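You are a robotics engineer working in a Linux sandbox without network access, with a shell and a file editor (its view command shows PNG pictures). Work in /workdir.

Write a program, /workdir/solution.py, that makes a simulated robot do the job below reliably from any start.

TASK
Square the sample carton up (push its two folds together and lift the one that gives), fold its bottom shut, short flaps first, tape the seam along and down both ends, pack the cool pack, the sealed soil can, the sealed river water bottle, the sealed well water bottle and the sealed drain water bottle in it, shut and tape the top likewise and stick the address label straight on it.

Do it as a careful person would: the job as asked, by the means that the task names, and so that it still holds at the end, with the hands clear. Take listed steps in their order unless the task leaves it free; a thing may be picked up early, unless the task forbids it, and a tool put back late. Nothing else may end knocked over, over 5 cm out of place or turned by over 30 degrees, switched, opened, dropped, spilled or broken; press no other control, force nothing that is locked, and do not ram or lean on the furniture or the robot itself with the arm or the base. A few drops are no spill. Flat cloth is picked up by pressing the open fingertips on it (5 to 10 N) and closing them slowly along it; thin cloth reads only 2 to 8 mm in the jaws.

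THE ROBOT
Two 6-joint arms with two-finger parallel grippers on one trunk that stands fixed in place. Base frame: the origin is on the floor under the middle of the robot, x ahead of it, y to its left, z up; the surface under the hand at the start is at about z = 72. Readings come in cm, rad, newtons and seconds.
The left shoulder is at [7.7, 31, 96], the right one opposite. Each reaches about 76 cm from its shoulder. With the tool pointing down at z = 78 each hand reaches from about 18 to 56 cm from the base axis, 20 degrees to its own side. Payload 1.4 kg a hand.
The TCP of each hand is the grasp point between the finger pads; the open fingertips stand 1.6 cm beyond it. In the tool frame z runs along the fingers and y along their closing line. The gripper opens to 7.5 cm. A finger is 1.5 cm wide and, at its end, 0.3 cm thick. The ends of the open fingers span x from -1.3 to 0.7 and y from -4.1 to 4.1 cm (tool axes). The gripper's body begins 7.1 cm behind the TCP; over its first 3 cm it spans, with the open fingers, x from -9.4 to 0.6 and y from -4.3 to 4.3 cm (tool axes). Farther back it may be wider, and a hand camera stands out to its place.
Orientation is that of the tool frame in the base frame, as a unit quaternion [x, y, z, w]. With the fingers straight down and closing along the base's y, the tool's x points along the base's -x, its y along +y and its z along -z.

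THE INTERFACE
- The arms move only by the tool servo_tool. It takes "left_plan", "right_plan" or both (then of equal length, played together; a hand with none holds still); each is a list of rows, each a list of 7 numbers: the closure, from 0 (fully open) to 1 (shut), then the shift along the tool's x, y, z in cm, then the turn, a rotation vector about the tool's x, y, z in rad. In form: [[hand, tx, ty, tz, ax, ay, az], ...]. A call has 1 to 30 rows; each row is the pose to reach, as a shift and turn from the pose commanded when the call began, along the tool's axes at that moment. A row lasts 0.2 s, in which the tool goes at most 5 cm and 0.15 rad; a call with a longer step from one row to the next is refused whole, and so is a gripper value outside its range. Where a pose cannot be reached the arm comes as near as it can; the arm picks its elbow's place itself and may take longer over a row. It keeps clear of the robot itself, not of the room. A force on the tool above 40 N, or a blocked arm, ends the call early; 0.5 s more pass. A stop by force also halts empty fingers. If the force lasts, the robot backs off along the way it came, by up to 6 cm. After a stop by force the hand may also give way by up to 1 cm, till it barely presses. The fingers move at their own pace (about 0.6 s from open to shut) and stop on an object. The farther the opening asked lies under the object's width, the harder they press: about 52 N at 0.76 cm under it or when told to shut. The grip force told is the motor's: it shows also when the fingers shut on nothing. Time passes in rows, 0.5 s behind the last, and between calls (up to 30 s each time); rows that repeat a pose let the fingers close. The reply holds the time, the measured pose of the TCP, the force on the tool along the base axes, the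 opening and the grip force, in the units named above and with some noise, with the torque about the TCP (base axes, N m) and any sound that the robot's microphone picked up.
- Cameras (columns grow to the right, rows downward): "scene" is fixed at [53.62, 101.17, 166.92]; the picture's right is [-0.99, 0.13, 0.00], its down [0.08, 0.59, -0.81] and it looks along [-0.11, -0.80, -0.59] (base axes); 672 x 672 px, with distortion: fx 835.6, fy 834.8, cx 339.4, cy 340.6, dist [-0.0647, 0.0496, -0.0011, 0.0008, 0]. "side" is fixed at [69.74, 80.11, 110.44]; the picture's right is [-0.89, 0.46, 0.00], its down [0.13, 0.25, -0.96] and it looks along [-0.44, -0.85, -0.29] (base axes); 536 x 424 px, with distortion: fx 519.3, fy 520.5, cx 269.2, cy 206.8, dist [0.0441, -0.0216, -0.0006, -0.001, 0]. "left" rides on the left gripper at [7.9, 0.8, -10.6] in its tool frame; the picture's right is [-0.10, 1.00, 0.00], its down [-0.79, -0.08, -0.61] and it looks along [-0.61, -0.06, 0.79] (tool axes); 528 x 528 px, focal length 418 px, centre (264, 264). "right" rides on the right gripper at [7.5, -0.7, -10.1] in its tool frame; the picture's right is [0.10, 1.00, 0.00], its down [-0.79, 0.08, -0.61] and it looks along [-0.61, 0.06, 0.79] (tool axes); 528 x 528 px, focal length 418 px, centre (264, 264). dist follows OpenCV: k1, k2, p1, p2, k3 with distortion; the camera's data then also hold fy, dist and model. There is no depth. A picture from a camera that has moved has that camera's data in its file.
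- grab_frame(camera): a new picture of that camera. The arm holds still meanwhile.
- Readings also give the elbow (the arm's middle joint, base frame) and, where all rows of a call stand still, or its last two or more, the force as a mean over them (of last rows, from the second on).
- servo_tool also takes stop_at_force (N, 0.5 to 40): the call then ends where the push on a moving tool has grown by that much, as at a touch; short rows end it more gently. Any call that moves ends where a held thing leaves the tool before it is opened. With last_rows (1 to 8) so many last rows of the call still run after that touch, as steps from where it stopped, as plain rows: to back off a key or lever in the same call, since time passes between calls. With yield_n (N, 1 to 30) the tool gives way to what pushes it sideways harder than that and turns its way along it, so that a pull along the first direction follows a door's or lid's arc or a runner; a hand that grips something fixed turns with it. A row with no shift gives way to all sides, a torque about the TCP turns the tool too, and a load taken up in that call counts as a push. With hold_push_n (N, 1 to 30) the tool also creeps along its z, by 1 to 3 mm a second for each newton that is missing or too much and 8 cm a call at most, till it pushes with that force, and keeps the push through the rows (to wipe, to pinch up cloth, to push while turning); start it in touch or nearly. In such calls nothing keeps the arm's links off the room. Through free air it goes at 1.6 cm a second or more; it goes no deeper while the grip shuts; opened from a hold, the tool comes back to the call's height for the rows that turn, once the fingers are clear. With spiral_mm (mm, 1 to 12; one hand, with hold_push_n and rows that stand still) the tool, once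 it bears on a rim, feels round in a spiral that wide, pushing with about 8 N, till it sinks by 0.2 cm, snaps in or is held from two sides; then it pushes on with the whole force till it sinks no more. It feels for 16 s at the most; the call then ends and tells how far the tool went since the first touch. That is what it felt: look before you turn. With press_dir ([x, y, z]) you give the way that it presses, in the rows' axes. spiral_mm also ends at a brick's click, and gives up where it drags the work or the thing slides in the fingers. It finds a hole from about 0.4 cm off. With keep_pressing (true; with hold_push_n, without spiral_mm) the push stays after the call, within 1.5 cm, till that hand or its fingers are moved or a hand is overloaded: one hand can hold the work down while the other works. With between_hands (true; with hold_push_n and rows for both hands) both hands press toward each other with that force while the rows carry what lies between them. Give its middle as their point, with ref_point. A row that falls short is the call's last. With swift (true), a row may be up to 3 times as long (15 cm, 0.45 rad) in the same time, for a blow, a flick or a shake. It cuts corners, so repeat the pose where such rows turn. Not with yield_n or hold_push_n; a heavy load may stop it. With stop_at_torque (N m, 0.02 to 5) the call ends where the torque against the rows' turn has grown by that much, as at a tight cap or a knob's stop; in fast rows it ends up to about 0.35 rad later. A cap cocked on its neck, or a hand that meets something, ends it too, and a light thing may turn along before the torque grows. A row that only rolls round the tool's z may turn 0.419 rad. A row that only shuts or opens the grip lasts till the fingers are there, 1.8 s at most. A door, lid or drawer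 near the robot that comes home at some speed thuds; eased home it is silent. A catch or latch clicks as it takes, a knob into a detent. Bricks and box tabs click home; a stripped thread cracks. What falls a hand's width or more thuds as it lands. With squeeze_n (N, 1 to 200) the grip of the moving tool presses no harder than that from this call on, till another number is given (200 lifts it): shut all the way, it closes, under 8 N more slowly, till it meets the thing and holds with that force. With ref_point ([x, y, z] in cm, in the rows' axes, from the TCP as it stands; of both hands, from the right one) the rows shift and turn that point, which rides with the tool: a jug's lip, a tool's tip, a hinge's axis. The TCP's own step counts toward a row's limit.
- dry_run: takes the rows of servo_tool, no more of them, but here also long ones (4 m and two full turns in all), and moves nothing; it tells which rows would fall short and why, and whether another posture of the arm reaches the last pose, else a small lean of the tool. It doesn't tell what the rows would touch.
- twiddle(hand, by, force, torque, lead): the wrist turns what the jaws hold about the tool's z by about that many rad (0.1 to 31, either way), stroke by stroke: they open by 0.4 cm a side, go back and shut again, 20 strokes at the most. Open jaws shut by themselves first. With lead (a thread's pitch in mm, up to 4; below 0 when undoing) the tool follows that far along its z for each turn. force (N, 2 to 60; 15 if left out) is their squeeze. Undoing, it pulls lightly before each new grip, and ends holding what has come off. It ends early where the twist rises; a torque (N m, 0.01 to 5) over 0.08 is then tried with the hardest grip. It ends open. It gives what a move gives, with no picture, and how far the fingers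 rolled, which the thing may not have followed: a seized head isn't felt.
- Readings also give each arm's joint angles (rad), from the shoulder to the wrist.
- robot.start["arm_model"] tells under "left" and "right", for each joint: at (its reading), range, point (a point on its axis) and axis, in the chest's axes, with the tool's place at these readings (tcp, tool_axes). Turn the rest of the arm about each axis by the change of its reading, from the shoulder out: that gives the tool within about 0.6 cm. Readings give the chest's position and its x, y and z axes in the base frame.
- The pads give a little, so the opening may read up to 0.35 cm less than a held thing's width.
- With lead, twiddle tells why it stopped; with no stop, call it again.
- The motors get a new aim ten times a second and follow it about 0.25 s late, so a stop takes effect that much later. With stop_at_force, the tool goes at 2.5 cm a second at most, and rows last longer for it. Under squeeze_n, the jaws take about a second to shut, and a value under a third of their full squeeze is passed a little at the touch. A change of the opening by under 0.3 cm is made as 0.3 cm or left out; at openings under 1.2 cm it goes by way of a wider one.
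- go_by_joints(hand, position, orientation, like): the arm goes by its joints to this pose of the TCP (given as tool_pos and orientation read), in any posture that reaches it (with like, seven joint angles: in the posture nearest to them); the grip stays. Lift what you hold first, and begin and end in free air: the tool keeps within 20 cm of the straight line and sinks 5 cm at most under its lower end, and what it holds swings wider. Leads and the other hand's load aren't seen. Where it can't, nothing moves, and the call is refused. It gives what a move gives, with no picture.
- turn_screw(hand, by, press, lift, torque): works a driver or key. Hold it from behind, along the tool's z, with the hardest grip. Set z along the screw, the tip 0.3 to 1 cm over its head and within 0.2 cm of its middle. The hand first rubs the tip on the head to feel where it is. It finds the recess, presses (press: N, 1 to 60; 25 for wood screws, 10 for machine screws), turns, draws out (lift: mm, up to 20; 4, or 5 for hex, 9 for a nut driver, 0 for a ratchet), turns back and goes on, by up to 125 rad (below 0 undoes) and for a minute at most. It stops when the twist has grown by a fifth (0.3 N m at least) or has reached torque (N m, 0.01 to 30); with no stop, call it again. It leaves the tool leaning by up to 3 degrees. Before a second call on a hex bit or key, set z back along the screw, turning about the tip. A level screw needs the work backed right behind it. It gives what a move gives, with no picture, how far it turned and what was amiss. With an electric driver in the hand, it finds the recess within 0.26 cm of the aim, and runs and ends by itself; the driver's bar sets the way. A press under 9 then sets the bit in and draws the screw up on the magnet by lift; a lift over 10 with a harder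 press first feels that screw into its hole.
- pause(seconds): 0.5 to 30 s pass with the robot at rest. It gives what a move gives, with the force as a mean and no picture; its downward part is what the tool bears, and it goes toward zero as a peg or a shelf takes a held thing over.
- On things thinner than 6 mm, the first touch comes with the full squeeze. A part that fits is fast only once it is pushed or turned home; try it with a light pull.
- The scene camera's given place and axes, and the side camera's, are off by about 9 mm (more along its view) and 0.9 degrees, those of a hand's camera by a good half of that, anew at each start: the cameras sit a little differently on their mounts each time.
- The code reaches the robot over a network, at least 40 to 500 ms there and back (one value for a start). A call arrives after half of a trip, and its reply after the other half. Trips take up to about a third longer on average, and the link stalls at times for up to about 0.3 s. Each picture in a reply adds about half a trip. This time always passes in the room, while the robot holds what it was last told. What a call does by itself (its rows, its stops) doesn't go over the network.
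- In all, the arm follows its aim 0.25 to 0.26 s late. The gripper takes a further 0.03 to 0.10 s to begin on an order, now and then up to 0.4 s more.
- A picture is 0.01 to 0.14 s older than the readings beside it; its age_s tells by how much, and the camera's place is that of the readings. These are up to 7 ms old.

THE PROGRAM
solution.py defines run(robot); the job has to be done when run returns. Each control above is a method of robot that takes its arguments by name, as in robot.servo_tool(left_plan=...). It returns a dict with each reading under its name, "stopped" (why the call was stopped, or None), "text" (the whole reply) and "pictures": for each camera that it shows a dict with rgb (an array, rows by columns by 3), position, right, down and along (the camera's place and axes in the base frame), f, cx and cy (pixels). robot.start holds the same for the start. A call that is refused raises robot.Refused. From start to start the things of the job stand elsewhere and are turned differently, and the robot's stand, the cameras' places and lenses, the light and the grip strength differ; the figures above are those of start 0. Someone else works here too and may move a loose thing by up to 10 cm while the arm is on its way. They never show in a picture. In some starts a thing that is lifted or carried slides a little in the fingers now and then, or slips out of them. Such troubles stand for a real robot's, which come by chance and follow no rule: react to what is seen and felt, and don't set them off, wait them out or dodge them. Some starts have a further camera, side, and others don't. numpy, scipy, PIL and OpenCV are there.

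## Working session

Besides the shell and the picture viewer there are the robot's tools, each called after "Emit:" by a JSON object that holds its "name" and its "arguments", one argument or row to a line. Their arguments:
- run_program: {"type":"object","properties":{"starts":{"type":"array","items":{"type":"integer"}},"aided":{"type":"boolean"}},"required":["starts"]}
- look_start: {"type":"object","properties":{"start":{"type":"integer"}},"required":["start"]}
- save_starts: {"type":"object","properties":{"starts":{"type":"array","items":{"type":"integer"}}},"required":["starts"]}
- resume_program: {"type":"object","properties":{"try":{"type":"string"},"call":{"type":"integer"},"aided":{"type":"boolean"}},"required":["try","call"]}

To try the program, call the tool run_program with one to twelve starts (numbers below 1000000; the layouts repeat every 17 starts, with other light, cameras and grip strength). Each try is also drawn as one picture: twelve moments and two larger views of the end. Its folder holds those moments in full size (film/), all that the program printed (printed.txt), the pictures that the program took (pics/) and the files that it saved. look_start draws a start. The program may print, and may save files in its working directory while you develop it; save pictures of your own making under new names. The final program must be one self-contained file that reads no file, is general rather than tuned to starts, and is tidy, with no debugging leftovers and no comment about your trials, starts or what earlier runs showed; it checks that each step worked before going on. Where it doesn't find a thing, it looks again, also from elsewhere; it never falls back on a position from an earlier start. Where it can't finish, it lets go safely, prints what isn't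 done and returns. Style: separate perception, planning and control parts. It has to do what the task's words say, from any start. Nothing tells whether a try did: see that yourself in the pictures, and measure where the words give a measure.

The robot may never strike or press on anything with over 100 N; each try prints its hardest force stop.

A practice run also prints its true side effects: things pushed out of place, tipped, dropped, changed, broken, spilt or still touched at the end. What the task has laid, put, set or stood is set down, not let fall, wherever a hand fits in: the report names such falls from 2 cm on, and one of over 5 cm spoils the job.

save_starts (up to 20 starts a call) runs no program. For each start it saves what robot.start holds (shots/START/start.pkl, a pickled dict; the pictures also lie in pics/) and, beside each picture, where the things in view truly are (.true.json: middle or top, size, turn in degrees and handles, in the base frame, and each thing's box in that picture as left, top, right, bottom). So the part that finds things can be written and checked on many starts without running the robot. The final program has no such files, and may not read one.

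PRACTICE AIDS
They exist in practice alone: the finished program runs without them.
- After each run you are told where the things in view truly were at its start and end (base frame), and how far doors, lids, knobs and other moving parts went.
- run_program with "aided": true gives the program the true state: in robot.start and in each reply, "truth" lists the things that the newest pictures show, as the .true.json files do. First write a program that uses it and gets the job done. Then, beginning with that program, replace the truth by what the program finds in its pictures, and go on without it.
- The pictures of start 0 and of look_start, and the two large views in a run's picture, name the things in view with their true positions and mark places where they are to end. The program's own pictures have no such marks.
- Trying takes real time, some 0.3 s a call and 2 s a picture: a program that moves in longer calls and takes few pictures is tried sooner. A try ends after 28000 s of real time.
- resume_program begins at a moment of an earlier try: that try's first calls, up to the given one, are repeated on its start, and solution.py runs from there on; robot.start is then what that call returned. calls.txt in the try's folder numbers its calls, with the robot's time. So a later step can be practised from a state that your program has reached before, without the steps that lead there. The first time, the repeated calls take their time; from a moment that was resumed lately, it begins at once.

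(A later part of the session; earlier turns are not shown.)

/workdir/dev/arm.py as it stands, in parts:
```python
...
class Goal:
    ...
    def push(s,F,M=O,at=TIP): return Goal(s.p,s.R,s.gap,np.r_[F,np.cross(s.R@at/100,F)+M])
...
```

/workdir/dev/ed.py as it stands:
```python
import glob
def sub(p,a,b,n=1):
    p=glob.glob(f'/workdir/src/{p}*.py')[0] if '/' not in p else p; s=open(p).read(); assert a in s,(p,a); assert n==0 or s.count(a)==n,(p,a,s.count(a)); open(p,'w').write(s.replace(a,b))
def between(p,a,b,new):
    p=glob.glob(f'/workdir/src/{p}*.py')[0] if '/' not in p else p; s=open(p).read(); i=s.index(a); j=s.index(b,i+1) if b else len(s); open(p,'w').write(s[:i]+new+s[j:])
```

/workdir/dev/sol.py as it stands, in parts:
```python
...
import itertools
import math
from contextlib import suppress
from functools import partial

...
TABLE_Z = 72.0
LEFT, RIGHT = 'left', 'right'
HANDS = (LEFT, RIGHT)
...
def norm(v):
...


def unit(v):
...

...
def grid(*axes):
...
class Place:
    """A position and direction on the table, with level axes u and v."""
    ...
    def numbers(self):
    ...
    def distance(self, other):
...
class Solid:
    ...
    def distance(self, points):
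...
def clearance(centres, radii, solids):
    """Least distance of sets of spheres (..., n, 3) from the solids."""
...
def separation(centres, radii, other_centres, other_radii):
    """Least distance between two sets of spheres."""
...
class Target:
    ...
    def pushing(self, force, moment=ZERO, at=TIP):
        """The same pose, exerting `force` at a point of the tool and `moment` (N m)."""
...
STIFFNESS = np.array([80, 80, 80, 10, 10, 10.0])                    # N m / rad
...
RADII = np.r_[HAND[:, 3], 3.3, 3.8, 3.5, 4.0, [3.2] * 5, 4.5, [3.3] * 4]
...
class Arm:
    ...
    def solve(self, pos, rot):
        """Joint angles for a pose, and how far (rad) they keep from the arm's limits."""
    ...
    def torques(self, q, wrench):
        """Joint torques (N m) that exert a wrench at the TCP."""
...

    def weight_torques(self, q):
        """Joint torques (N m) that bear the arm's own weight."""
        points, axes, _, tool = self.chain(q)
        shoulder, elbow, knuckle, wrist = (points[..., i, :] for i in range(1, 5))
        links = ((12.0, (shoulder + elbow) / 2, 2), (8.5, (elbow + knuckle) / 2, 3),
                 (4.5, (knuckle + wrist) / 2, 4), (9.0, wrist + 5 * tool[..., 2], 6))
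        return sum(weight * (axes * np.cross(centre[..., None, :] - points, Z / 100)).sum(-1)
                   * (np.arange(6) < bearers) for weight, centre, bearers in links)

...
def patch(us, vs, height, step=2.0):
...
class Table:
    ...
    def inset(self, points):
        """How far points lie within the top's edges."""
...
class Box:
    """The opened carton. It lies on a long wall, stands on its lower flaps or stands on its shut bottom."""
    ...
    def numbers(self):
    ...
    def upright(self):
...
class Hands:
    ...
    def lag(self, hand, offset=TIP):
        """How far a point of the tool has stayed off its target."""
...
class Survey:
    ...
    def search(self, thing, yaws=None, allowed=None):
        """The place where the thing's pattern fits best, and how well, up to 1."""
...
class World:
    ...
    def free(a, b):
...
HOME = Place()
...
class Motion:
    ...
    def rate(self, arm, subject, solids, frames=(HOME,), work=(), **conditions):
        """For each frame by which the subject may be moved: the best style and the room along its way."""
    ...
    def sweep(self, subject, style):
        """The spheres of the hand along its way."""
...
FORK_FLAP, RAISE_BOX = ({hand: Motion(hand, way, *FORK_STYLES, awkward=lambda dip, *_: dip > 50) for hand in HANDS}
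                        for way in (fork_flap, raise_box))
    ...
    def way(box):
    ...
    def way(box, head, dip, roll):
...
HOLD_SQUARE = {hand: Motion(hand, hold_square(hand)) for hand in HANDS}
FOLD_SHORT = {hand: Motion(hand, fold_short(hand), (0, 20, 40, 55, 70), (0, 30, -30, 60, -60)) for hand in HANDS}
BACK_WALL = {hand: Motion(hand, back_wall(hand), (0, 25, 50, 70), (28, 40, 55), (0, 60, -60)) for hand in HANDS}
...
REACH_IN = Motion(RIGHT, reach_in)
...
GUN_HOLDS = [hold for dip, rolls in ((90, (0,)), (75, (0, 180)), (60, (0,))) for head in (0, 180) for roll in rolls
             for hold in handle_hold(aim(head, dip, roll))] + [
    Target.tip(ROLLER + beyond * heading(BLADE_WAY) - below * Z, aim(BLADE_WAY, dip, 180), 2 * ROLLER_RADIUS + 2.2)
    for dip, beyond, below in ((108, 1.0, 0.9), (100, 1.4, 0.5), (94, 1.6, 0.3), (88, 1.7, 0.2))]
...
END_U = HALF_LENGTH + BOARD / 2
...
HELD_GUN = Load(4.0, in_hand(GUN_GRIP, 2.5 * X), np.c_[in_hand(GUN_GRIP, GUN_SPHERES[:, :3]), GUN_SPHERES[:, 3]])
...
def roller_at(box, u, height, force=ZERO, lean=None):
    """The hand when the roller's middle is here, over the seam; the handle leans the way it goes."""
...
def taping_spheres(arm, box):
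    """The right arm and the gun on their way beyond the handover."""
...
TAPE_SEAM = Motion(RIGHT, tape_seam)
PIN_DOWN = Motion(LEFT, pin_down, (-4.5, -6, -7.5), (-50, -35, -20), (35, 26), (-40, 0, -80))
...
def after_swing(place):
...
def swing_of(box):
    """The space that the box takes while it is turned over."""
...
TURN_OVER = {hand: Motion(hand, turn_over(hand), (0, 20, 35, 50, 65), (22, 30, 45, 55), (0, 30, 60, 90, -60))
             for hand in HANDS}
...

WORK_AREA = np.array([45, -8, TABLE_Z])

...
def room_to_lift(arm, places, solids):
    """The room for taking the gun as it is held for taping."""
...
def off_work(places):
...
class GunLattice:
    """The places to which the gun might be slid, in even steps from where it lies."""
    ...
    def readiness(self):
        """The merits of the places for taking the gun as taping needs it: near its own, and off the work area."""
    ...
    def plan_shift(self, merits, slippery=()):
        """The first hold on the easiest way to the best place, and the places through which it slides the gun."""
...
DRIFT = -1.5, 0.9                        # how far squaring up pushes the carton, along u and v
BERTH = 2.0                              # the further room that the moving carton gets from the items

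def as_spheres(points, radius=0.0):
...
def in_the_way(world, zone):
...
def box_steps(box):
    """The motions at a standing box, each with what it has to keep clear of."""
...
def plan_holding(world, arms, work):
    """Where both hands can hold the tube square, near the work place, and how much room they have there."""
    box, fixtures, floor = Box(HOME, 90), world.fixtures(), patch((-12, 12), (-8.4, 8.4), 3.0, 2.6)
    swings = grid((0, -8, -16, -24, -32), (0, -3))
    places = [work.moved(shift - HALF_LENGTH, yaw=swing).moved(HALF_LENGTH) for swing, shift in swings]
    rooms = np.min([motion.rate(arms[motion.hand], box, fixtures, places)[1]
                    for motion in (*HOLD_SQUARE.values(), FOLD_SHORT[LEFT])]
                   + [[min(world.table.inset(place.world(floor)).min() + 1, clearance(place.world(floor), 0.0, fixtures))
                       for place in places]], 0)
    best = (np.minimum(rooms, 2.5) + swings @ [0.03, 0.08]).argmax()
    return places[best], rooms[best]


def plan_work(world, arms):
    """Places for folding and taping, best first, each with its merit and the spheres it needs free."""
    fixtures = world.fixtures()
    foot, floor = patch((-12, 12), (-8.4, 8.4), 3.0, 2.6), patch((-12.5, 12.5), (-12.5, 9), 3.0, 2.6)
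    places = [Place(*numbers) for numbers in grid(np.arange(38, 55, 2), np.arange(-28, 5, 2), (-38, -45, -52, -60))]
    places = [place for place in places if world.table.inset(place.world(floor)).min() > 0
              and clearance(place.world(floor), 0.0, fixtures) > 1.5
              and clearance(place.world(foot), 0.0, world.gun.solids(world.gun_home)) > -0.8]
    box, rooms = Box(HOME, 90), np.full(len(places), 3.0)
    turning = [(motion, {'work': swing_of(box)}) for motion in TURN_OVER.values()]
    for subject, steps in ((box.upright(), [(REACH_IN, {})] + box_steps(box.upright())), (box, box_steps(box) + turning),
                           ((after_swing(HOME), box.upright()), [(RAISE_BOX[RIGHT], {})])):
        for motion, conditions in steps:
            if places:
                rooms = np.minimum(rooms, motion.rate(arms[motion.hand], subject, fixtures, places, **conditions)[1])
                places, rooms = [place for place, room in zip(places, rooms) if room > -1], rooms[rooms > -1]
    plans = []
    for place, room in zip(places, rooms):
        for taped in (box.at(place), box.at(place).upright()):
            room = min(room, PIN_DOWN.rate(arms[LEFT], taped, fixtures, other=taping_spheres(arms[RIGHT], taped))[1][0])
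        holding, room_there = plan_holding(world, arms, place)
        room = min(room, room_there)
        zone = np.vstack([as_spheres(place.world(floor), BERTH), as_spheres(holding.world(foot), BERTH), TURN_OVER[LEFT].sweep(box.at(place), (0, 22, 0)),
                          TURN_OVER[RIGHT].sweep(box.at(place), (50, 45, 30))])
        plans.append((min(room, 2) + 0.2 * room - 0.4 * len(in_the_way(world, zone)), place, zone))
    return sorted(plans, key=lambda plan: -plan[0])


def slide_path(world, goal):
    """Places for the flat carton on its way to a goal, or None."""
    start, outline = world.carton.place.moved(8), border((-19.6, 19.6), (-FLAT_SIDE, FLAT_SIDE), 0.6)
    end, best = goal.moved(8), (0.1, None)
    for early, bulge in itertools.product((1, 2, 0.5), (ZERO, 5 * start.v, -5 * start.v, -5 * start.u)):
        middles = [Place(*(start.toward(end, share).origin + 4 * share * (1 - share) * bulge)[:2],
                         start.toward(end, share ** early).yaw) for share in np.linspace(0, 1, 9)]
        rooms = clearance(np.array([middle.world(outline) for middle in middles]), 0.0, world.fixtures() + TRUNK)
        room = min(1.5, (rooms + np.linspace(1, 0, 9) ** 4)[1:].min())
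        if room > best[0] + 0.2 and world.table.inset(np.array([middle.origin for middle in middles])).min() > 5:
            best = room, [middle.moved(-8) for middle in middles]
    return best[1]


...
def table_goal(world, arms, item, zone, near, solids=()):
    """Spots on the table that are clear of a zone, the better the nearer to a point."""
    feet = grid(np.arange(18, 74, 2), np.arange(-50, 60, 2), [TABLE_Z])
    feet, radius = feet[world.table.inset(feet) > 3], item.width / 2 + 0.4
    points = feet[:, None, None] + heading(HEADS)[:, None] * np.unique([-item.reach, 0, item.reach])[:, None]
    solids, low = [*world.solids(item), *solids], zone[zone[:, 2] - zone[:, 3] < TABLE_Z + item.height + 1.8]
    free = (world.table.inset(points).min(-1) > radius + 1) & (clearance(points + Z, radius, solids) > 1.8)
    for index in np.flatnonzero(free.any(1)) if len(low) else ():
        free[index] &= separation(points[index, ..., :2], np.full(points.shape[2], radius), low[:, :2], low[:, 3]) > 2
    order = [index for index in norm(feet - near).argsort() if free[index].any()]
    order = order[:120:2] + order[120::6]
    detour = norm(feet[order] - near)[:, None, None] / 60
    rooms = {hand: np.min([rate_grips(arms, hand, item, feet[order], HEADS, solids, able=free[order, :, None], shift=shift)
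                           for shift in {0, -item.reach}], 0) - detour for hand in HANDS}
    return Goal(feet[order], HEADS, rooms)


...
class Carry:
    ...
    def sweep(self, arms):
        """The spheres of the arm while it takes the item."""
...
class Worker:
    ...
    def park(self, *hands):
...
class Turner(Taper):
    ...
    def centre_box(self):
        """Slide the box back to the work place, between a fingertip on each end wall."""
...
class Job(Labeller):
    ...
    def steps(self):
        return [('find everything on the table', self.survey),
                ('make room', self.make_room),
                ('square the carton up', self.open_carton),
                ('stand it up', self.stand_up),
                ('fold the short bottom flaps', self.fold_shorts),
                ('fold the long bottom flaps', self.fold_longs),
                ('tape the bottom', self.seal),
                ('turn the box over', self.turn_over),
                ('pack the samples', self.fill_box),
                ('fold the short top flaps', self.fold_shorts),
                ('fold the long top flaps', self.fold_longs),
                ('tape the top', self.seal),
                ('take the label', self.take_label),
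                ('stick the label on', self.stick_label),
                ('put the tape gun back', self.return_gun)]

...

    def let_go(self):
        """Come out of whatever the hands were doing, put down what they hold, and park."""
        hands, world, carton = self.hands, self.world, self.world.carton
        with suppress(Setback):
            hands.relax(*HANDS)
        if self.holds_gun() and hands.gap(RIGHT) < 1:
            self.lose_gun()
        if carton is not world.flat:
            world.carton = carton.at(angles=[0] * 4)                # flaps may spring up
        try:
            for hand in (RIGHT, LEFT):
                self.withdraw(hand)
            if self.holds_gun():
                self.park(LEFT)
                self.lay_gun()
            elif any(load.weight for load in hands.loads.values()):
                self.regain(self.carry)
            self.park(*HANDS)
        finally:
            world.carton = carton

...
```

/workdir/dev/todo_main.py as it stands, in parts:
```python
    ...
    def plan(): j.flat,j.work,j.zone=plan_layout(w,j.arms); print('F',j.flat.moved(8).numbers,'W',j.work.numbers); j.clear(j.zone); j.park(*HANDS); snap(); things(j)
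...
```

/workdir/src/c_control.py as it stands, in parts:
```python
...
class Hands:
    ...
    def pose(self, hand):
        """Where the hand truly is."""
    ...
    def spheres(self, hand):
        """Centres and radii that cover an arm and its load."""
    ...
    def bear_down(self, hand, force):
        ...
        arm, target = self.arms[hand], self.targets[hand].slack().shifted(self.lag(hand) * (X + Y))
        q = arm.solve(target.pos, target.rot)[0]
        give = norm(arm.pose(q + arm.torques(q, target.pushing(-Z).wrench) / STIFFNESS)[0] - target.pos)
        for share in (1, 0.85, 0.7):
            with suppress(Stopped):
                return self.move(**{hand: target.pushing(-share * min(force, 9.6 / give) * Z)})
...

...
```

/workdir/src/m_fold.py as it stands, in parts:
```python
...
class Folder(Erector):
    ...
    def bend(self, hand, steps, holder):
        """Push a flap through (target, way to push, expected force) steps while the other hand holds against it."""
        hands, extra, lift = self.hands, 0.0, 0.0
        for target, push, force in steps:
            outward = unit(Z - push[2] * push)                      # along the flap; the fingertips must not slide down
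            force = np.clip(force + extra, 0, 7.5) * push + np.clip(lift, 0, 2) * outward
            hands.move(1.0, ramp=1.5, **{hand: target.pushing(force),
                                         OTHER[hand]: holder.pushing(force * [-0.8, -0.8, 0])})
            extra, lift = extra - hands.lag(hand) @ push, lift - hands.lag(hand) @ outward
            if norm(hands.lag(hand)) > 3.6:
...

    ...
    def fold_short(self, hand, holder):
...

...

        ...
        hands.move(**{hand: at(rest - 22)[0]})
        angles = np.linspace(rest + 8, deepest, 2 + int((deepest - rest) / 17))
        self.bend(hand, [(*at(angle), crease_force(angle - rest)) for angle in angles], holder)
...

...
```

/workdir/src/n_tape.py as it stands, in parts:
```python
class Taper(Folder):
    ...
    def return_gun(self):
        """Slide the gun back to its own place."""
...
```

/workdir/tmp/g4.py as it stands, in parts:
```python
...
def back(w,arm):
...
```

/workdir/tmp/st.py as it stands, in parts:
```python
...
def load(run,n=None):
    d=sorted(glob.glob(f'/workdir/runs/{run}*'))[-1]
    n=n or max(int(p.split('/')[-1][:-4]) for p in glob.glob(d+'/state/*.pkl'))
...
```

```bash
cd /workdir/dev; python3 - <<'EOF'
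from ed import *
sub('a_','import math\n','import math\nimport re\n')
sub('m_','''            outward = unit(Z - push[2] * push)                      # along the flap; the fingertips must not slide down
            force = np.clip(force + extra, 0, 7.5) * push + np.clip(lift, 0, 2) * outward
''','''            upward = Z - push[2] * push                             # along the flap, lest the fingertips slide down it
            force = np.clip(force + extra, 0, 7.5) * push + np.clip(lift, 0, 2) * upward
''')
sub('m_','hands.lag(hand) @ outward','hands.lag(hand) @ upward')
sub('m_','hands, extra, lift = self.hands, 0.0, 0.0','hands, extra, lift = self.hands, 0.0, 0.5')
sub('m_','2 + int((deepest - rest) / 17)','2 + int((deepest - rest) / 13)')
EOF
cat ../tmp/k6.py; cat ../tmp/plan.py | head -60; for r in ../runs/1[34][0-9]_start*; do s=${r##*start}; echo -n "$(basename $r):L$((s%17)) "; grep -h "^F \[" $r/log.txt | head -1 | cut -c1-120; echo; done | grep F | sort -t: -k2 -V
```

```text
from st import *
j,T=load(sys.argv[1],int(sys.argv[2])); w=j.world; arms=j.arms; fx=w.fixtures()
box=Box(HOME,90); xs,ys=np.arange(36,49,2),np.arange(-20,-3,2)
foot=patch((-12, 12), (-8.4, 8.4), 3.0, 2.6);floor=patch((-12.5, 12.5), (-12.5, 9), 3.0, 2.6)
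for yaw in (-60,-54):
    P=[Place(x,y,yaw) for x in xs for y in ys]
    tape=np.minimum(*[TAPE_SEAM.rate(arms[RIGHT],b,fx,P,held=HELD_GUN.spheres)[1] for b in (box,box.upright())])
    pin=np.array([min(PIN_DOWN.rate(arms[LEFT],t,fx,other=taping_spheres(arms[RIGHT],t))[1][0] for t in (box.at(p),box.at(p).upright())) for p in P])
    rest=np.min([m.rate(arms[m.hand],s,fx,P,**c)[1] for s in (box,box.upright()) for m,c in box_steps(s) if m is not TAPE_SEAM]+[m.rate(arms[m.hand],box,fx,P,work=swing_of(box))[1] for m in TURN_OVER.values()],0)
    home=np.array([clearance(p.world(foot),0.0,w.gun.solids(w.gun_home)) for p in P])
    fl=np.array([clearance(p.world(floor),0.0,fx) for p in P])
    print('yaw',yaw,'ys',ys,'| tape | pin | rest | home | floor')
    for i,x in enumerate(xs): print(x,' | '.join(' '.join(f'{min(v,9):4.1f}' if v>-9 else '  - ' for v in a.reshape(len(xs),-1)[i]) for a in (tape,pin,rest,home,fl)))
import sys,glob,pickle,time; sys.path.insert(0,'/workdir/dev')
from sol import *
np.set_printoptions(precision=1,suppress=True,linewidth=220)
short=lambda n:n.replace('sample ','').replace('sealed ','').replace('red ','').replace('carton leaflet','leaflet')
ARMS={h:Arm(h) for h in HANDS}
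def world_of(n):
    T={short(k):v for k,v in pickle.load(open(glob.glob(f'/workdir/runs/05[23]_start{n}/data.pkl')[0],'rb'))[2].items()}; w=World()
    for t in w.things():
        if t.name in T: t.place=Place(*T[t.name]['centre'][:2],T[t.name]['yaw'])
    tb=Place(*w.gun.place.origin[:2],round((w.gun.place.yaw-10)/45)*45).moved(8.35,35); w.table=Table(tb,np.array([32,55])); w.leaflet.place=tb.moved(20.1,-25.4,-90)
    return w
def why(h,t,solids=(),work=(),other=None,held=None,tag=''):
    arm=ARMS[h]; q,lee=arm.solve(t.pos,t.rot); S=arm.spheres(q,t.gap); o,r=S[PAST_TIP],RADII[PAST_TIP]; d={'ik':20*lee,'trunk':trunk_clearance(S)-1.5,'table':((o[:,2]-r-72)/TAPER).min()}
    if len(solids): d['solids']=clearance(S,RADII,solids)
    if len(work):
        m=np.array([(s.distance(o)-r)/TAPER for s in work]); i,k=np.unravel_index(m.argmin(),m.shape); k=PAST_TIP[k]; d[f'work{i}@{HAND[k,:3] if k<len(HAND) else k}']=m.min()
    if other is not None: d['other']=separation(S,RADII,*other)
    d['all']=room_left(arm,q,t.gap,solids,other,() if held is None else held)
    print('   ',tag,{k:round(float(v),1) for k,v in d.items() if v<3},np.degrees(q).round())
132_start51:L0 F [ 40. -14. -69.] W [ 44. -18. -60.] gun [  1.5 -52.4 342.9] [  3.9 -50.7 325.1]
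141_start68:L0 F [ 41.5 -12.  -81. ] W [ 44. -18. -60.] gun [  1.5 -52.9 353.8] [  3.7 -50.7 325. ]
136_start69:L1 F [ 37.8 -13.  -60. ] W [ 40. -14. -60.] gun [ -1.1 -51.1 353.3] [  1.6 -47.8 327. ]
132_start52:L1 F [ 40. -14. -45.] W [ 42. -16. -60.] gun [ -2.7 -50.8 352.5] [  2.  -48.2 326.6]
141_start70:L2 F [ 40. -16. -99.] W [ 42. -12. -60.] gun [ 10.8 -53.  353.4] [ 12.  -50.6 325.4]
132_start36:L2 F [  43.  -18. -105.] W [ 42. -12. -60.] gun [ 10.1 -54.  355.6] [ 12.  -50.7 325.4]
141_start71:L3 F [  40.   -2. -105.] W [ 38. -16. -60.] gun [ -0.3 -50.6 354.3] [  1.3 -47.8 325.6]
132_start37:L3 F [  41.5    0.  -117. ] W [ 40. -20. -60.] gun [ -4.3 -52.1 336.1] [  1.2 -47.8 324.9]
136_start55:L4 F [ 40. -18. -63.] W [ 44. -16. -60.] gun [  6.1 -51.1 359.4] [  8.2 -47.  327. ]
132_start38:L4 F [  43.  -12. -111.] W [ 44. -18. -60.] gun [  5.1 -51.4 357.8] [  8.6 -46.9 328.2]
141_start73:L5 F [ 40.  -4. -87.] W [ 42. -14. -60.] gun [  0.2 -51.6 358.7] [  1.7 -47.  324.6]
132_start56:L5 F [ 41.5  -8.  -75. ] W [ 42. -18. -60.] gun [ -1.8 -51.1 351. ] [  1.8 -47.3 324.5]
136_start57:L6 F [ 41.5 -12.  -93. ] W [ 42. -18. -60.] gun [ 27.2 -45.  276.4] [ 20.4 -43.7 325. ]
132_start40:L6 F [  44.5  -12.  -111. ] W [ 42. -12. -60.] gun [ 26.9 -45.7 276.4] [ 20.3 -43.6 324.9]
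132_start41:L7 F [ 41.5  -4.  -69. ] W [ 40. -10. -60.] gun [ 35.8 -33.4 -54.6] [ 44.4 -26.9  11.5]
136_start58:L7 F [ 41.5  -8.  -75. ] W [ 40. -10. -60.] gun [ 34.7 -34.6 -54.6] [ 44.2 -26.7  11.6]
141_start75:L7 F [  43.   -2. -111.] W [ 40.  -8. -60.] gun [ 44.8 -34.   48.7] [ 44.5 -27.   11.4]
141_start76:L8 F [ 40.  -6. -99.] W [ 44. -16. -60.] gun [  2.8 -51.2 350.6] [  5.4 -50.3 327.1]
132_start42:L8 F [ 40. -12. -69.] W [ 44. -18. -60.] gun [  2.2 -52.8 353.4] [  4.7 -50.  326.1]
141_start77:L9 F [  43.  -10. -111.] W [ 44. -14. -60.] gun [ 48.6 -41.9  41.9] [ 48.7 -33.2  10.5]
132_start43:L9 F [  44.5   -8.  -105. ] W [ 44. -14. -60.] gun [ 47.5 -41.2  39.1] [ 48.5 -33.3  10. ]
141_start79:L11 F [ 38.5 -12.  -69. ] W [ 42. -12. -60.] gun [ -5.3 -52.6 342.4] [ -4.4 -50.4 323.9]
136_start62:L11 F [ 38.5 -16.  -75. ] W [ 42. -12. -60.] gun [ -5.5 -52.9 338.3] [ -4.1 -50.8 324.8]
141_start80:L12 F [ 40.   0. -93.] W [ 42. -12. -60.] gun [ 19.8 -40.7 407.1] [  9.9 -36.6 322.3]
141_start81:L13 F [ 40. -12. -99.] W [ 42. -16. -60.] gun [  7.6 -51.3 356.8] [  9.9 -47.3 327.5]
136_start64:L13 F [ 40. -12. -99.] W [ 42. -16. -60.] gun [  7.9 -52.  365. ] [  9.7 -47.4 328. ]
136_start65:L14 F [ 40. -14. -93.] W [ 44. -16. -60.] gun [ 11.9 -52.  358.5] [ 14.5 -47.7 323.9]
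132_start48:L14 F [  40.  -18. -111.] W [ 44. -16. -60.] gun [ 11.3 -51.4 354.4] [ 14.7 -47.5 326.6]
136_start66:L15 F [  40.  -24. -105.] W [ 44. -18. -60.] gun [ 47.8 -56.1  27.6] [ 49.  -56.4  12.1]
141_start83:L15 F [  41.5  -26.  -105. ] W [ 44. -18. -60.] gun [ 46.8 -57.8  20.5] [ 48.6 -56.8  11.3]
132_start49:L15 F [  43.  -24. -111.] W [ 44. -18. -60.] gun [ 46.4 -55.9  19.5] [ 48.1 -56.2  11.6]
136_start67:L16 F [ 37.8 -19.  -99. ] W [ 38. -20. -60.] gun [  0.9 -58.5 333. ] [  3.1 -57.4 324.3]
```

```bash
cd /workdir/dev; python3 - <<'EOF'
from ed import *
sub('b_robot','''    def weight_torques(self, q):''','''    def pressing(self, target):
        """The posture to ask for so that the soft arm exerts a target's wrench there."""
        q = self.solve(target.pos, target.rot)[0]
        return q + self.torques(q, target.wrench) / STIFFNESS

    def weight_torques(self, q):''')
sub('c_','''        q = arm.solve(target.pos, target.rot)[0]
        give = norm(arm.pose(q + arm.torques(q, target.pushing(-Z).wrench) / STIFFNESS)[0] - target.pos)
''','''        give = norm(arm.pose(arm.pressing(target.pushing(-Z)))[0] - target.pos)
''')
between('g_layout','def plan_work(world, arms):','def slide_path','''def room_to_pin(arms, box, solids):
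    """The room for the hand that pins the box while the other one tapes it."""
    (style,), (room,) = PIN_DOWN.rate(arms[LEFT], box, solids, other=taping_spheres(arms[RIGHT], box))
    pressing = {LEFT: PIN_DOWN.way(box, *style)[1].pushing(-16 * Z), RIGHT: roller_at(box, -END_U, 1, -3 * Z)}
    left, right = (arms[hand].spheres(arms[hand].pressing(pressing[hand])) for hand in HANDS)
    return min(room, separation(left, RADII, right, RADII) - 1)


def plan_work(world, arms):
    """Places for folding and taping, best first, each with its merit and the spheres it needs free."""
    fixtures, floor = world.fixtures(), patch((-12.5, 12.5), (-12.5, 9), 3.0, 2.6)
    places = [Place(*numbers) for numbers in grid(np.arange(36, 55, 2), np.arange(-28, 1, 2), (-45, -52, -60))]
    places = [place for place in places if world.table.inset(place.world(floor)).min() > 0
              and clearance(place.world(floor), 0.0, fixtures) > 1.5]
    box, rooms = Box(HOME, 90), np.full(len(places), 3.0)
    turning = [(motion, {'work': swing_of(box)}) for motion in TURN_OVER.values()]
    for subject, steps in ((box.upright(), [(REACH_IN, {})] + box_steps(box.upright())),
                           (box, box_steps(box) + turning),
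                           ((after_swing(HOME), box.upright()), [(RAISE_BOX[RIGHT], {})])):
        for motion, conditions in steps:
            solids = world.solids(world.gun, world.carton, *world.items) if motion is TAPE_SEAM else fixtures
            if places:
                rooms = np.minimum(rooms, motion.rate(arms[motion.hand], subject, solids, places, **conditions)[1])
                places, rooms = list(itertools.compress(places, rooms > -1)), rooms[rooms > -1]
    rooms = np.minimum(rooms, [min(room_to_pin(arms, taped, fixtures) for taped in (box.at(at), box.at(at).upright()))
                               for at in places])
    plans = []
    for place, room in zip(places, rooms):
        near = [beside for other, beside in zip(places, rooms) if other.yaw == place.yaw and other.distance(place) < 2.5]
        holding, room_there = plan_holding(world, arms, place)
        room = min(room_there, 0.6 * room + 0.4 * np.mean((near + [-1] * 4)[:5]))   # the box is never quite in place
        zone = np.vstack([as_spheres(place.world(floor), BERTH), as_spheres(holding.world(FOOTPRINT), BERTH),
                          TURN_OVER[LEFT].sweep(box.at(place), (0, 22, 0)),
                          TURN_OVER[RIGHT].sweep(box.at(place), (50, 45, 30))])
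        plans.append((min(room, 2) + 0.2 * room - 0.3 * len(in_the_way(world, zone)), place, zone))
    return sorted(plans, key=lambda plan: -plan[0])


def plan_last_place(world, arms):
    """The nearest place for the finished box that leaves room to put the gun back."""
    box = world.carton
    shifts = grid(np.arange(-8, 9, 2), np.arange(-8, 17, 2), (0,))
    places, solids = [Place(*numbers) for numbers in box.place.numbers + shifts], world.solids(box)
    feet = np.array([place.world(FOOTPRINT) for place in places])
    rooms = np.min([clearance(feet, 0.0, world.gun.solids(world.gun_home)) - 1, clearance(feet, 0.0, solids) - 1,
                    world.table.inset(feet).min(-1)]
                   + [motion.rate(arms[motion.hand], box.at(HOME), solids, places)[1] for motion in BACK_WALL.values()], 0)
    return places[(np.minimum(rooms, 2) - norm(shifts) / 12).argmax()]


''')
sub('g_layout','''BERTH = 2.0 ''','''FOOTPRINT = patch((-12, 12), (-8.4, 8.4), 3.0, 2.6)
BERTH = 2.0 ''')
sub('g_layout','''    box, fixtures, floor = Box(HOME, 90), world.fixtures(), patch((-12, 12), (-8.4, 8.4), 3.0, 2.6)
''','''    box, fixtures = Box(HOME, 90), world.fixtures()
''')
sub('g_layout','''    rooms = np.min([motion.rate(arms[motion.hand], box, fixtures, places)[1]
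                    for motion in (*HOLD_SQUARE.values(), FOLD_SHORT[LEFT])]
                   + [[min(world.table.inset(place.world(floor)).min() + 1, clearance(place.world(floor), 0.0, fixtures))
                       for place in places]], 0)
''','''    feet = np.array([place.world(FOOTPRINT) for place in places])
    rooms = np.min([world.table.inset(feet).min(-1) + 1, clearance(feet, 0.0, fixtures)]
                   + [motion.rate(arms[motion.hand], box, fixtures, places)[1]
                      for motion in (*HOLD_SQUARE.values(), FOLD_SHORT[LEFT])], 0)
''')
sub('g_gun','np.array([45, -8, TABLE_Z])','np.array([43, -14, TABLE_Z])')
sub('z_',"""('put the tape gun back', self.return_gun)]""","""('put the tape gun back', self.tidy_up)]""")
sub('z_','''    def let_go(self):''','''    def tidy_up(self):
        """Return the gun; if the box stands on its place, that is slid aside first."""
        world = self.world
        if clearance(world.carton.place.world(FOOTPRINT), 0.0, world.gun.solids(world.gun_home)) < 0:
            self.work = plan_last_place(world, self.arms)
            self.centre_box()
            self.park(*HANDS)
        self.return_gun()

    def let_go(self):''')
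sub('h_','''    detour = norm(feet[order] - near)[:, None, None] / 60
''','''    stretch = np.min([norm((feet[order] - arm.base)[:, :2]) for arm in arms.values()], 0)
    detour = (norm(feet[order] - near) / 60 + np.maximum(0, stretch - 52) / 8)[:, None, None]
''')
EOF
./build; ./show World; cat > ../tmp/k10.py <<'EOF'
from st import *
import re
for run in sys.argv[1:]:
    d=sorted(glob.glob(f'/workdir/runs/{run}'))[-1]
    n=int(re.search(r'checkpoint (\d+) 1 find everything on the table  cpu',open(d+'/log.txt').read())[1])
    j,T=load(run,n); w=j.world; w.gun_home=w.gun.place; arm=j.arms[RIGHT]; t=time.time(); legs=[]
    for shifts,least in enumerate((0.6, 0.3, 0, -0.3, -0.6)):
        r=room_to_lift(arm,[w.gun.place],w.solids(w.gun))[0]
        if r>least and (shifts or off_work([w.gun.place])>24): break
        L=GunLattice(w,arm); m=L.readiness()
        if m.max()==-np.inf: legs.append('none'); break
        hold,path=L.plan_shift(m); w.gun.place=path[-1]; legs.append(GUN_HOLDS.index(hold))
    t1=time.time(); P=plan_work(w,j.arms); t2=time.time()
    print(run,'L',int(run.split('start')[1])%17,'gun',w.gun_home.numbers,w.gun.place.numbers,legs,f'{r:.1f} off {off_work([w.gun.place])[0]:.0f}',[(round(m,1),*p.numbers.astype(int).tolist(),len(in_the_way(w,z))) for m,p,z in P[:3]],f'{t1-t:.0f}s {t2-t1:.0f}s',flush=True)
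EOF
cd ../tmp; (python3 k10.py 141_start75 136_start58 141_start77 141_start83 141_start78 141_start80 141_start79 136_start57 > a.txt 2>&1 &); python3 k10.py 141_start68 136_start69 141_start70 141_start71 136_start55 141_start73 141_start76 141_start81 136_start65 136_start67 > b.txt 2>&1; sleep 20; cat a.txt b.txt
```

```text
# e_planning.py
class World:
    """Everything on the table, as last seen."""
    def __init__(self):
        self.table = self.gun_home = None
        self.label_waiting = True
        self.leaflet, self.feeder, self.gun, self.flat = Leaflet(), make_feeder(), make_gun(), make_flat_carton()
        self.carton = self.flat                 # a Box, once it is open
        self.bottles = [Bottle(f'{water} water bottle', colour)
                        for water, colour in (('river', BLUE), ('well', GREEN), ('drain', RED))]
        self.items, self.packed = [make_cool_pack(), make_can()] + self.bottles, []
    def things(self):
        return [self.leaflet, self.feeder, self.gun, self.carton] + self.items
    def loose(self):
        """The things that somebody might move, and that are still needed."""
        return [self.gun] + [self.feeder] * self.label_waiting + self.items
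    def in_box(self, item):
        box = self.carton
        return (box is not self.flat and not box.on_flaps and not box.lying
                and np.all(np.abs(box.place.local(item.place.origin)[:2]) < (HALF_LENGTH - 1, HALF_WIDTH - 1)))
    def fixtures(self):
        """The obstacles that have to stay where they are."""
        return self.solids(self.carton, *self.items)
    def solids(self, *without):
        """All obstacles but these things. Until the leaflet is found, all space at its height is one."""
        if self.leaflet.place is None:
            return [Solid([60, 0, TABLE_Z], [200, 200, Leaflet.HEIGHT + 1])]
        return self.table.surroundings() + [solid for thing in self.things() if thing.place is not None
                                            and thing not in without for solid in thing.solids()]
141_start75 L 7 gun [ 44.9 -27.4  11.1] [ 35.9 -39.4  26.1] [0] 1.9 off 21 [(np.float64(0.2), 42, -12, -60, 0), (np.float64(-0.1), 42, -10, -60, 0), (np.float64(-0.2), 40, -10, -60, 0)] 5s 5s
136_start58 L 7 gun [ 44.5 -27.6  11.2] [ 32.5 -33.6 -63.8] [0] 2.0 off 20 [(np.float64(0.3), 42, -12, -60, 0), (np.float64(0.2), 42, -10, -60, 0), (np.float64(-0.1), 40, -10, -60, 0)] 5s 6s
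141_start77 L 9 gun [ 48.7 -32.9  10.6] [ 48.7 -41.9  40.6] [0] 3.3 off 23 [(np.float64(1.4), 44, -16, -60, 0), (np.float64(1.4), 44, -18, -60, 0), (np.float64(1.0), 44, -14, -60, 0)] 4s 6s
141_start83 L 15 gun [ 48.8 -57.   11.5] [ 47.3 -58.5  19. ] [0] 3.3 off 40 [(np.float64(1.3), 44, -18, -60, 0), (np.float64(1.2), 44, -16, -60, 0), (np.float64(0.6), 44, -14, -60, 1)] 5s 8s
141_start78 L 10 gun [ 11.5 -36.7 326.2] [ 20.5 -42.7 408.7] [9] 0.4 off 23 [(np.float64(0.3), 42, -12, -60, 0), (np.float64(0.2), 42, -10, -60, 0), (np.float64(-0.1), 40, -10, -60, 0)] 5s 7s
141_start80 L 12 gun [ 10.  -37.1 321.9] [ 11.5 -53.6 434.4] [10, 1] 0.2 off 36 [(np.float64(0.3), 42, -12, -60, 0), (np.float64(0.2), 42, -10, -60, 0), (np.float64(-0.1), 40, -10, -60, 0)] 8s 7s
141_start79 L 11 gun [ -4.7 -50.7 325.2] [ -4.7 -52.2 347.7] [7] 2.8 off 55 [(np.float64(-0.2), 42, -12, -60, 2), (np.float64(-0.4), 42, -14, -60, 2), (np.float64(-0.5), 42, -10, -60, 2)] 4s 7s
136_start57 L 6 gun [ 20.2 -43.8 325.4] [ 20.2 -49.8 377.9] [7] 3.2 off 36 [(np.float64(0.4), 42, -18, -60, 0), (np.float64(0.4), 42, -16, -60, 0), (np.float64(0.3), 42, -20, -60, 0)] 5s 10s
141_start68 L 0 gun [  4.  -50.8 325.7] [  1.  -53.8 348.2] [7] 3.2 off 52 [(np.float64(0.7), 44, -18, -60, 0), (np.float64(0.7), 44, -16, -60, 0), (np.float64(0.5), 42, -16, -60, 0)] 5s 16s
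136_start69 L 1 gun [  1.6 -48.  326.3] [ -1.4 -52.5 356.3] [7] 3.0 off 53 [(np.float64(-0.8), 40, -14, -60, 2), (np.float64(-1.0), 36, -18, -60, 1), (np.float64(-1.0), 42, -14, -60, 3)] 5s 7s
141_start70 L 2 gun [ 12.2 -50.8 325.1] [  9.2 -53.8 355.1] [7] 3.6 off 47 [(np.float64(0.2), 42, -18, -60, 1), (np.float64(0.2), 42, -16, -60, 1), (np.float64(0.2), 42, -14, -60, 1)] 5s 12s
141_start71 L 3 gun [  1.2 -47.9 325.1] [ -1.8 -52.4 355.1] [8] 2.9 off 53 [(np.float64(-1.0), 38, -16, -60, 1), (np.float64(-1.0), 36, -18, -60, 1), (np.float64(-1.0), 36, -16, -60, 1)] 5s 3s
136_start55 L 4 gun [  8.3 -46.9 327.1] [  5.3 -51.4 357.1] [8] 1.9 off 47 [(np.float64(0.6), 44, -16, -60, 0), (np.float64(0.5), 42, -16, -60, 0), (np.float64(0.5), 42, -14, -60, 0)] 6s 14s
141_start73 L 5 gun [  1.7 -46.9 325.2] [ -2.8 -52.9 347.7] [8] 2.4 off 54 [(np.float64(-0.3), 42, -14, -60, 2), (np.float64(-0.4), 42, -12, -60, 2), (np.float64(-0.7), 40, -14, -60, 2)] 4s 8s
141_start76 L 8 gun [  5.4 -50.6 327.4] [  2.4 -53.6 349.9] [7] 3.2 off 51 [(np.float64(-0.1), 42, -16, -60, 2), (np.float64(-0.1), 42, -14, -60, 2), (np.float64(-0.1), 44, -16, -60, 2)] 6s 16s
141_start81 L 13 gun [ 10.1 -47.2 325.7] [ 10.1 -53.2 378.2] [8] 2.6 off 43 [(np.float64(0.1), 42, -16, -60, 0), (np.float64(-0.1), 42, -18, -60, 0), (np.float64(-0.1), 40, -16, -60, 0)] 5s 8s
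136_start65 L 14 gun [ 14.4 -47.6 325.9] [ 11.4 -53.6 355.9] [7] 3.4 off 45 [(np.float64(1.4), 44, -16, -60, 0), (np.float64(1.0), 44, -14, -60, 0), (np.float64(0.9), 44, -18, -60, 0)] 7s 14s
136_start67 L 16 gun [  3.4 -57.7 325.4] [  3.4 -57.7 325.4] [] 0.9 off 55 [(np.float64(-1.0), 36, -18, -60, 1), (np.float64(-1.0), 36, -20, -60, 1), (np.float64(-1.0), 38, -20, -60, 1)] 0s 3s
```

```bash
cd /workdir/tmp; cat > k6.py <<'EOF'
from st import *
import re
for run in sys.argv[1:]:
  d=sorted(glob.glob(f'/workdir/runs/{run}'))[-1]
  n=int(re.search(r'checkpoint (\d+) 2 make room  cpu',open(d+'/log.txt').read())[1])
  j,T=load(run,n); w=j.world; arms=j.arms; fx=w.fixtures(); print(run,'feeder',w.feeder.place.numbers,'leaflet',w.leaflet.place.numbers,'gun',w.gun.place.numbers,'W',j.work.numbers)
  box=Box(HOME,90); xs,ys=np.arange(36,47,2),np.arange(-20,-9,2)
  floor=patch((-12.5, 12.5), (-12.5, 9), 3.0, 2.6)
  for yaw in (-60,):
    P=[Place(x,y,yaw) for x in xs for y in ys]
    tape=np.minimum(*[TAPE_SEAM.rate(arms[RIGHT],b,w.solids(w.gun,w.carton,*w.items),P,held=HELD_GUN.spheres)[1] for b in (box,box.upright())])
    pin=np.array([min(room_to_pin(arms,t,fx) for t in (box.at(p),box.at(p).upright())) for p in P])
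    R=np.array([m.rate(arms[m.hand],s,fx,P,**c)[1] for s in (box,box.upright()) for m,c in box_steps(s) if m is not TAPE_SEAM]+[m.rate(arms[m.hand],box,fx,P,work=swing_of(box))[1] for m in TURN_OVER.values()]+[RAISE_BOX[RIGHT].rate(arms[RIGHT],(after_swing(HOME), box.upright()),fx,P)[1],REACH_IN.rate(arms[REACH_IN.hand],box.upright(),fx,P)[1]])
    hold=np.array([plan_holding(w,arms,p)[1] for p in P])
    fl=np.array([clearance(p.world(floor),0.0,fx) for p in P])
    print('yaw',yaw,'ys',ys,'| tape | pin | rest | which | hold | floor')
    for i,x in enumerate(xs): print(x,' | '.join(' '.join((f'{min(v,9):4.1f}' if a.dtype==float else f'{v:2d}') if v>-9 else '  - ' for v in a.reshape(len(xs),-1)[i]) for a in (tape,pin,R.min(0),R.argmin(0),hold,fl)))
EOF
python3 k6.py 136_start69 141_start71 141_start79 141_start75 136_start67
```

```text
136_start69 feeder [ 49.7   6.7 214.5] leaflet [  29.2  -59.  -134.5] gun [ -1.1 -51.1 353.3] W [ 40. -14. -60.]
yaw -60 ys [-20 -18 -16 -14 -12 -10] | tape | pin | rest | which | hold | floor
36 -0.5 -0.5 -0.5 -0.5 -0.5 -0.5 |  2.7  2.7  2.7  1.8  1.4  0.5 | -0.9  0.7  1.1  1.1  1.1  1.1 | 17 17 15 15 15 15 |  2.2  3.7  3.5  3.7  3.6  3.3 |  3.9  5.4  6.9  7.1  6.0  5.0
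38 -0.5 -0.5 -0.5 -0.5 -0.5 -0.5 |  2.7  2.7  2.5  2.4  1.5  0.6 | -1.6 -0.7  0.8  2.1  2.2  2.2 | 17 17 17  8 15 15 |  2.1  4.0  2.7  4.0  2.6  2.4 |  3.3  4.5  6.1  5.4  4.3  3.4
40 -0.1 -0.1 -0.1 -0.1 -0.1 -0.1 |  2.4  2.4  2.4  2.3  1.8  0.4 | -3.5 -2.1 -0.3  0.9  1.8  1.6 | 17 17 17 17 21 21 |  1.5  4.0  2.7  4.2  2.8  2.4 |  2.4  3.7  4.9  3.8  2.6  1.5
42  0.5  0.5  0.5  0.5  0.5  0.5 |  2.4  2.4  2.2  2.0  1.3  0.4 | -2.9 -3.4 -1.8  0.2  0.9  0.6 | 19 17 17 17 21 21 |  0.4  3.4  2.5  3.4  2.5  2.0 |  1.4  3.1  3.3  2.1  1.0 -0.1
44  1.8  1.8  1.8  1.8  1.8  1.8 |  1.3  1.4  1.4  1.0  0.5 -0.1 | -3.4 -2.9 -1.4  0.1 -0.2 -0.7 | 19 17 19 19 21 21 | -0.9  2.0  3.5  2.6  1.4  0.3 |  1.8  2.7  1.6  0.5 -0.7 -1.8
46  0.6  2.0  2.8  2.8  2.8  2.3 |  0.9  0.4  0.1 -0.1 -0.4 -0.6 | -5.2 -4.2 -2.7 -1.2 -1.7 -2.5 | 19 19 19 19 21 21 | -2.3  0.6  1.8  0.9 -0.2 -1.3 |  2.2  1.1 -0.0 -1.2 -2.3 -3.0
141_start71 feeder [ 57.4 -12.5 226.1] leaflet [  28.   -61.3 -135.9] gun [ -0.3 -50.6 354.3] W [ 38. -16. -60.]
yaw -60 ys [-20 -18 -16 -14 -12 -10] | tape | pin | rest | which | hold | floor
36 -0.5 -0.5 -0.5 -0.5 -0.5 -0.5 |  2.7  2.7  2.7  1.8  1.4  0.5 |  0.3  1.1  1.1  1.1  1.1  1.1 | 17 15 15 15 15 15 |  0.7  2.4  3.7  3.5  3.3  3.3 |  5.5  5.6  4.7  3.6  2.6  1.9
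38 -0.5 -0.5 -0.5 -0.5 -0.5 -0.5 |  2.7  2.7  2.5  2.4  1.5  0.6 | -1.1  0.5  1.7  2.6  2.2  2.2 | 17 17  8 15 15 15 |  0.6  2.6  3.9  2.6  2.3  3.5 |  4.7  4.0  2.9  2.0  1.2  0.3
40 -0.1 -0.1 -0.1 -0.1 -0.1 -0.1 |  2.4  2.4  2.4  2.3  1.8  0.4 | -2.4 -0.9  0.7  1.9  1.8  1.5 | 17 17 17  8 21 21 |  0.3  2.6  4.1  2.7  2.3  2.5 |  3.2  2.1  1.3  0.6 -0.2 -1.1
42  0.5  0.5  0.5  0.5  0.5  0.5 |  2.4  2.4  2.2  2.0  1.3  0.4 | -2.0 -1.0  1.0  1.1  0.9  0.1 | 19 17 17 21 21 21 | -0.9  2.3  4.0  2.8  4.1  2.7 |  1.4  0.7 -0.1 -0.8 -1.6 -2.6
44  1.8  1.8  1.8  1.8  1.8  1.8 |  1.3  1.4  1.4  1.0  0.5 -0.1 | -3.2 -1.7 -0.2  0.1 -0.5 -1.0 | 19 19 19 21 21 21 | -2.1  1.8  3.9  2.6  4.1  2.8 |  0.0 -0.7 -1.4 -2.2 -3.0 -3.0
46  1.9  2.8  2.8  2.8  2.8  1.5 |  0.9  0.4  0.1 -0.1 -0.4 -0.6 | -4.6 -3.1 -1.6 -1.4 -1.7 -2.5 | 19 19 19 21 21 21 | -2.3  0.5  3.4  4.4  2.8  2.8 | -1.3 -2.1 -2.8 -3.0 -3.0 -3.0
141_start79 feeder [ 54.    5.8 200.8] leaflet [  22.7  -64.5 -137.4] gun [ -5.3 -52.6 342.4] W [ 42. -12. -60.]
yaw -60 ys [-20 -18 -16 -14 -12 -10] | tape | pin | rest | which | hold | floor
36 -0.5 -0.5 -0.5 -0.5 -0.5 -0.5 |  2.7  2.7  2.7  1.8  1.4  0.5 | -0.8  1.1  1.1  1.1  1.1  1.1 | 17 15 15 15 15 15 |  2.5  3.7  2.8  2.5  2.6  2.5 |  6.6  8.5  9.0  9.0  8.3  7.2
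38 -0.5 -0.5 -0.5 -0.5 -0.5 -0.5 |  2.7  2.7  2.5  2.4  1.5  0.6 | -1.3  0.2  1.6  1.7  2.2  2.1 | 19 19 19  8 15 15 |  2.4  4.4  3.0  2.5  3.0  2.7 |  6.9  8.7  8.5  7.5  6.5  5.5
40 -0.1 -0.1 -0.1 -0.1 -0.1 -0.1 |  2.4  2.4  2.4  2.3  1.8  0.4 | -2.7 -1.2  0.3  1.7  1.7  2.2 | 19 19 19  8  8 15 |  1.5  4.4  3.1  2.3  3.2  2.8 |  7.6  7.8  6.7  5.7  4.8  3.8
42  0.5  0.5  0.5  0.5  0.5  0.5 |  2.4  2.4  2.2  2.0  1.3  0.4 | -4.1 -2.6 -1.1  0.5  1.7  1.7 | 19 19 19 19  8  8 |  0.4  3.4  2.9  4.6  3.2  2.6 |  7.1  6.0  5.0  4.1  3.0  2.0
44  1.1  1.8  1.8  1.8  1.8  1.8 |  1.3  1.4  1.4  1.0  0.5 -0.1 | -4.8 -4.0 -2.5 -0.9  0.8  0.6 | 19 19 19 19 19 21 | -0.9  2.0  4.9  4.4  3.1  2.9 |  5.3  4.3  3.4  2.3  1.3  0.5
46 -0.3  1.2  2.6  2.8  2.8  2.8 |  0.9  0.4  0.1 -0.1 -0.4 -0.6 | -4.9 -4.7 -3.4 -1.9 -0.6 -1.2 | 17 19 19 19 19 21 | -2.3  0.6  3.4  2.6  2.3  1.6 |  3.6  2.6  1.5  0.8 -0.3 -1.0
141_start75 feeder [ 58.5  42.1 278.2] leaflet [ 73.3 -17.3 -90.2] gun [ 44.8 -34.   48.7] W [ 40.  -8. -60.]
yaw -60 ys [-20 -18 -16 -14 -12 -10] | tape | pin | rest | which | hold | floor
36 -0.5 -0.5 -0.5 -0.5 -0.5 -0.5 |  2.7  2.7  2.7  1.8  1.4  0.5 |  0.9  1.1  1.1  1.1  1.1  1.1 | 21 15 15 15 15 15 | -0.2  0.6  1.3  1.4  2.2  2.2 | -2.8 -1.4  0.2  2.0  3.7  5.5
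38 -0.5 -0.5 -0.5 -0.5 -0.5 -0.5 |  2.7  2.7  2.5  2.4  1.5  0.6 |  0.5  1.7  2.2  2.1  2.0  1.8 | 21 21 17 21 21 21 |  1.3  1.8  1.8  2.7  2.7  2.8 | -2.8 -2.3 -0.8  1.0  2.7  4.4
40 -0.1 -0.1 -0.1 -0.1 -0.1 -0.1 |  2.4  2.4  2.4  2.3  1.8  0.4 |  0.4  1.0  1.6  1.5  1.3  1.0 | 21 21 21 21 21 21 |  0.8  1.0  1.8  3.0  4.0  3.2 | -2.8 -2.8 -1.6 -0.0  1.8  3.4
42  0.5  0.5  0.5  0.5  0.5  0.5 |  2.4  2.4  2.2  2.0  1.3  0.4 |  0.1  0.3  0.8  0.7  0.4  0.0 | 21 21 21 21 21 21 | -1.2 -0.9  0.2  1.7  3.6  3.4 | -2.8 -2.8 -2.7 -1.0  0.7  2.5
44  1.8  1.8  1.8  1.8  1.8  1.8 |  1.3  1.4  1.4  1.0  0.5 -0.1 | -0.9  0.1 -0.1 -0.3 -0.7 -1.2 | 21 21 21 21 21 21 | -2.8 -2.7 -0.5  1.5  3.4  3.4 | -2.8 -2.8 -2.8 -1.9 -0.3  1.5
46  2.8  2.8  2.8  2.8  2.8  2.8 |  0.9  0.4  0.1 -0.1 -0.4 -0.6 | -1.6 -1.0 -1.3 -1.7 -2.2 -3.0 |  5 21 21 21 21 21 | -2.8 -2.5 -0.6  1.3  3.3  3.3 | -2.8 -2.8 -2.8 -2.8 -1.2  0.4
136_start67 feeder [ 57.4 -16.  239.1] leaflet [  29.8  -71.4 -136.5] gun [  0.9 -58.5 333. ] W [ 38. -20. -60.]
yaw -60 ys [-20 -18 -16 -14 -12 -10] | tape | pin | rest | which | hold | floor
36 -0.5 -0.5 -0.5 -0.5 -0.5 -0.5 |  2.7  2.7  2.7  1.8  1.4  0.5 |  1.1  1.1  1.1  1.1  1.1  1.1 | 15 15 15 15 15 15 |  0.2  0.9  0.2 -0.4 -0.9 -1.3 |  4.7  3.8  2.8  1.7  1.9  2.9
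38 -0.5 -0.5 -0.5 -0.5 -0.5 -0.5 |  2.7  2.7  2.5  2.4  1.5  0.6 |  1.9  2.6  2.6  2.6  2.2  2.0 |  5 15 15 15 15 15 |  1.6  0.3  1.6  1.0  0.3 -1.2 |  3.2  2.1  1.0  0.5  0.2  1.2
40 -0.1 -0.1 -0.1 -0.1 -0.1 -0.1 |  2.4  2.4  2.4  2.3  1.8  0.4 |  1.9  1.9  2.5  2.4  2.5  2.2 |  5  5 21 21 21 15 |  1.2  1.5  2.8  1.5  0.9  0.4 |  1.3  0.4 -0.1 -0.6 -1.6 -0.5
42  0.5  0.5  0.5  0.5  0.5  0.5 |  2.4  2.4  2.2  2.0  1.3  0.4 |  1.9  1.9  0.9  0.6  1.4  1.3 |  5  5 21 21 21 21 |  0.1  2.9  2.1  2.9  2.3  1.8 | -0.1 -0.6 -1.1 -2.1 -3.0 -2.2
44  1.8  1.8  1.8  1.8  1.8  0.6 |  1.3  1.4  1.4  1.0  0.5 -0.1 |  0.7  0.7 -0.5 -1.0 -0.3  0.0 |  5 21 21 21 21 21 | -1.1  2.0  2.8  3.0  2.7  2.3 | -1.1 -1.6 -2.7 -3.0 -3.0 -3.0
46  2.8  2.8  2.8  2.8  1.3 -0.4 |  0.9  0.4  0.1 -0.1 -0.4 -0.6 | -1.6 -1.2 -1.1 -1.6 -1.0 -1.8 |  5 21 21 21 21 21 | -2.3  0.6  3.4  2.6  3.7  2.8 | -2.2 -3.0 -3.0 -3.0 -3.0 -3.0
```

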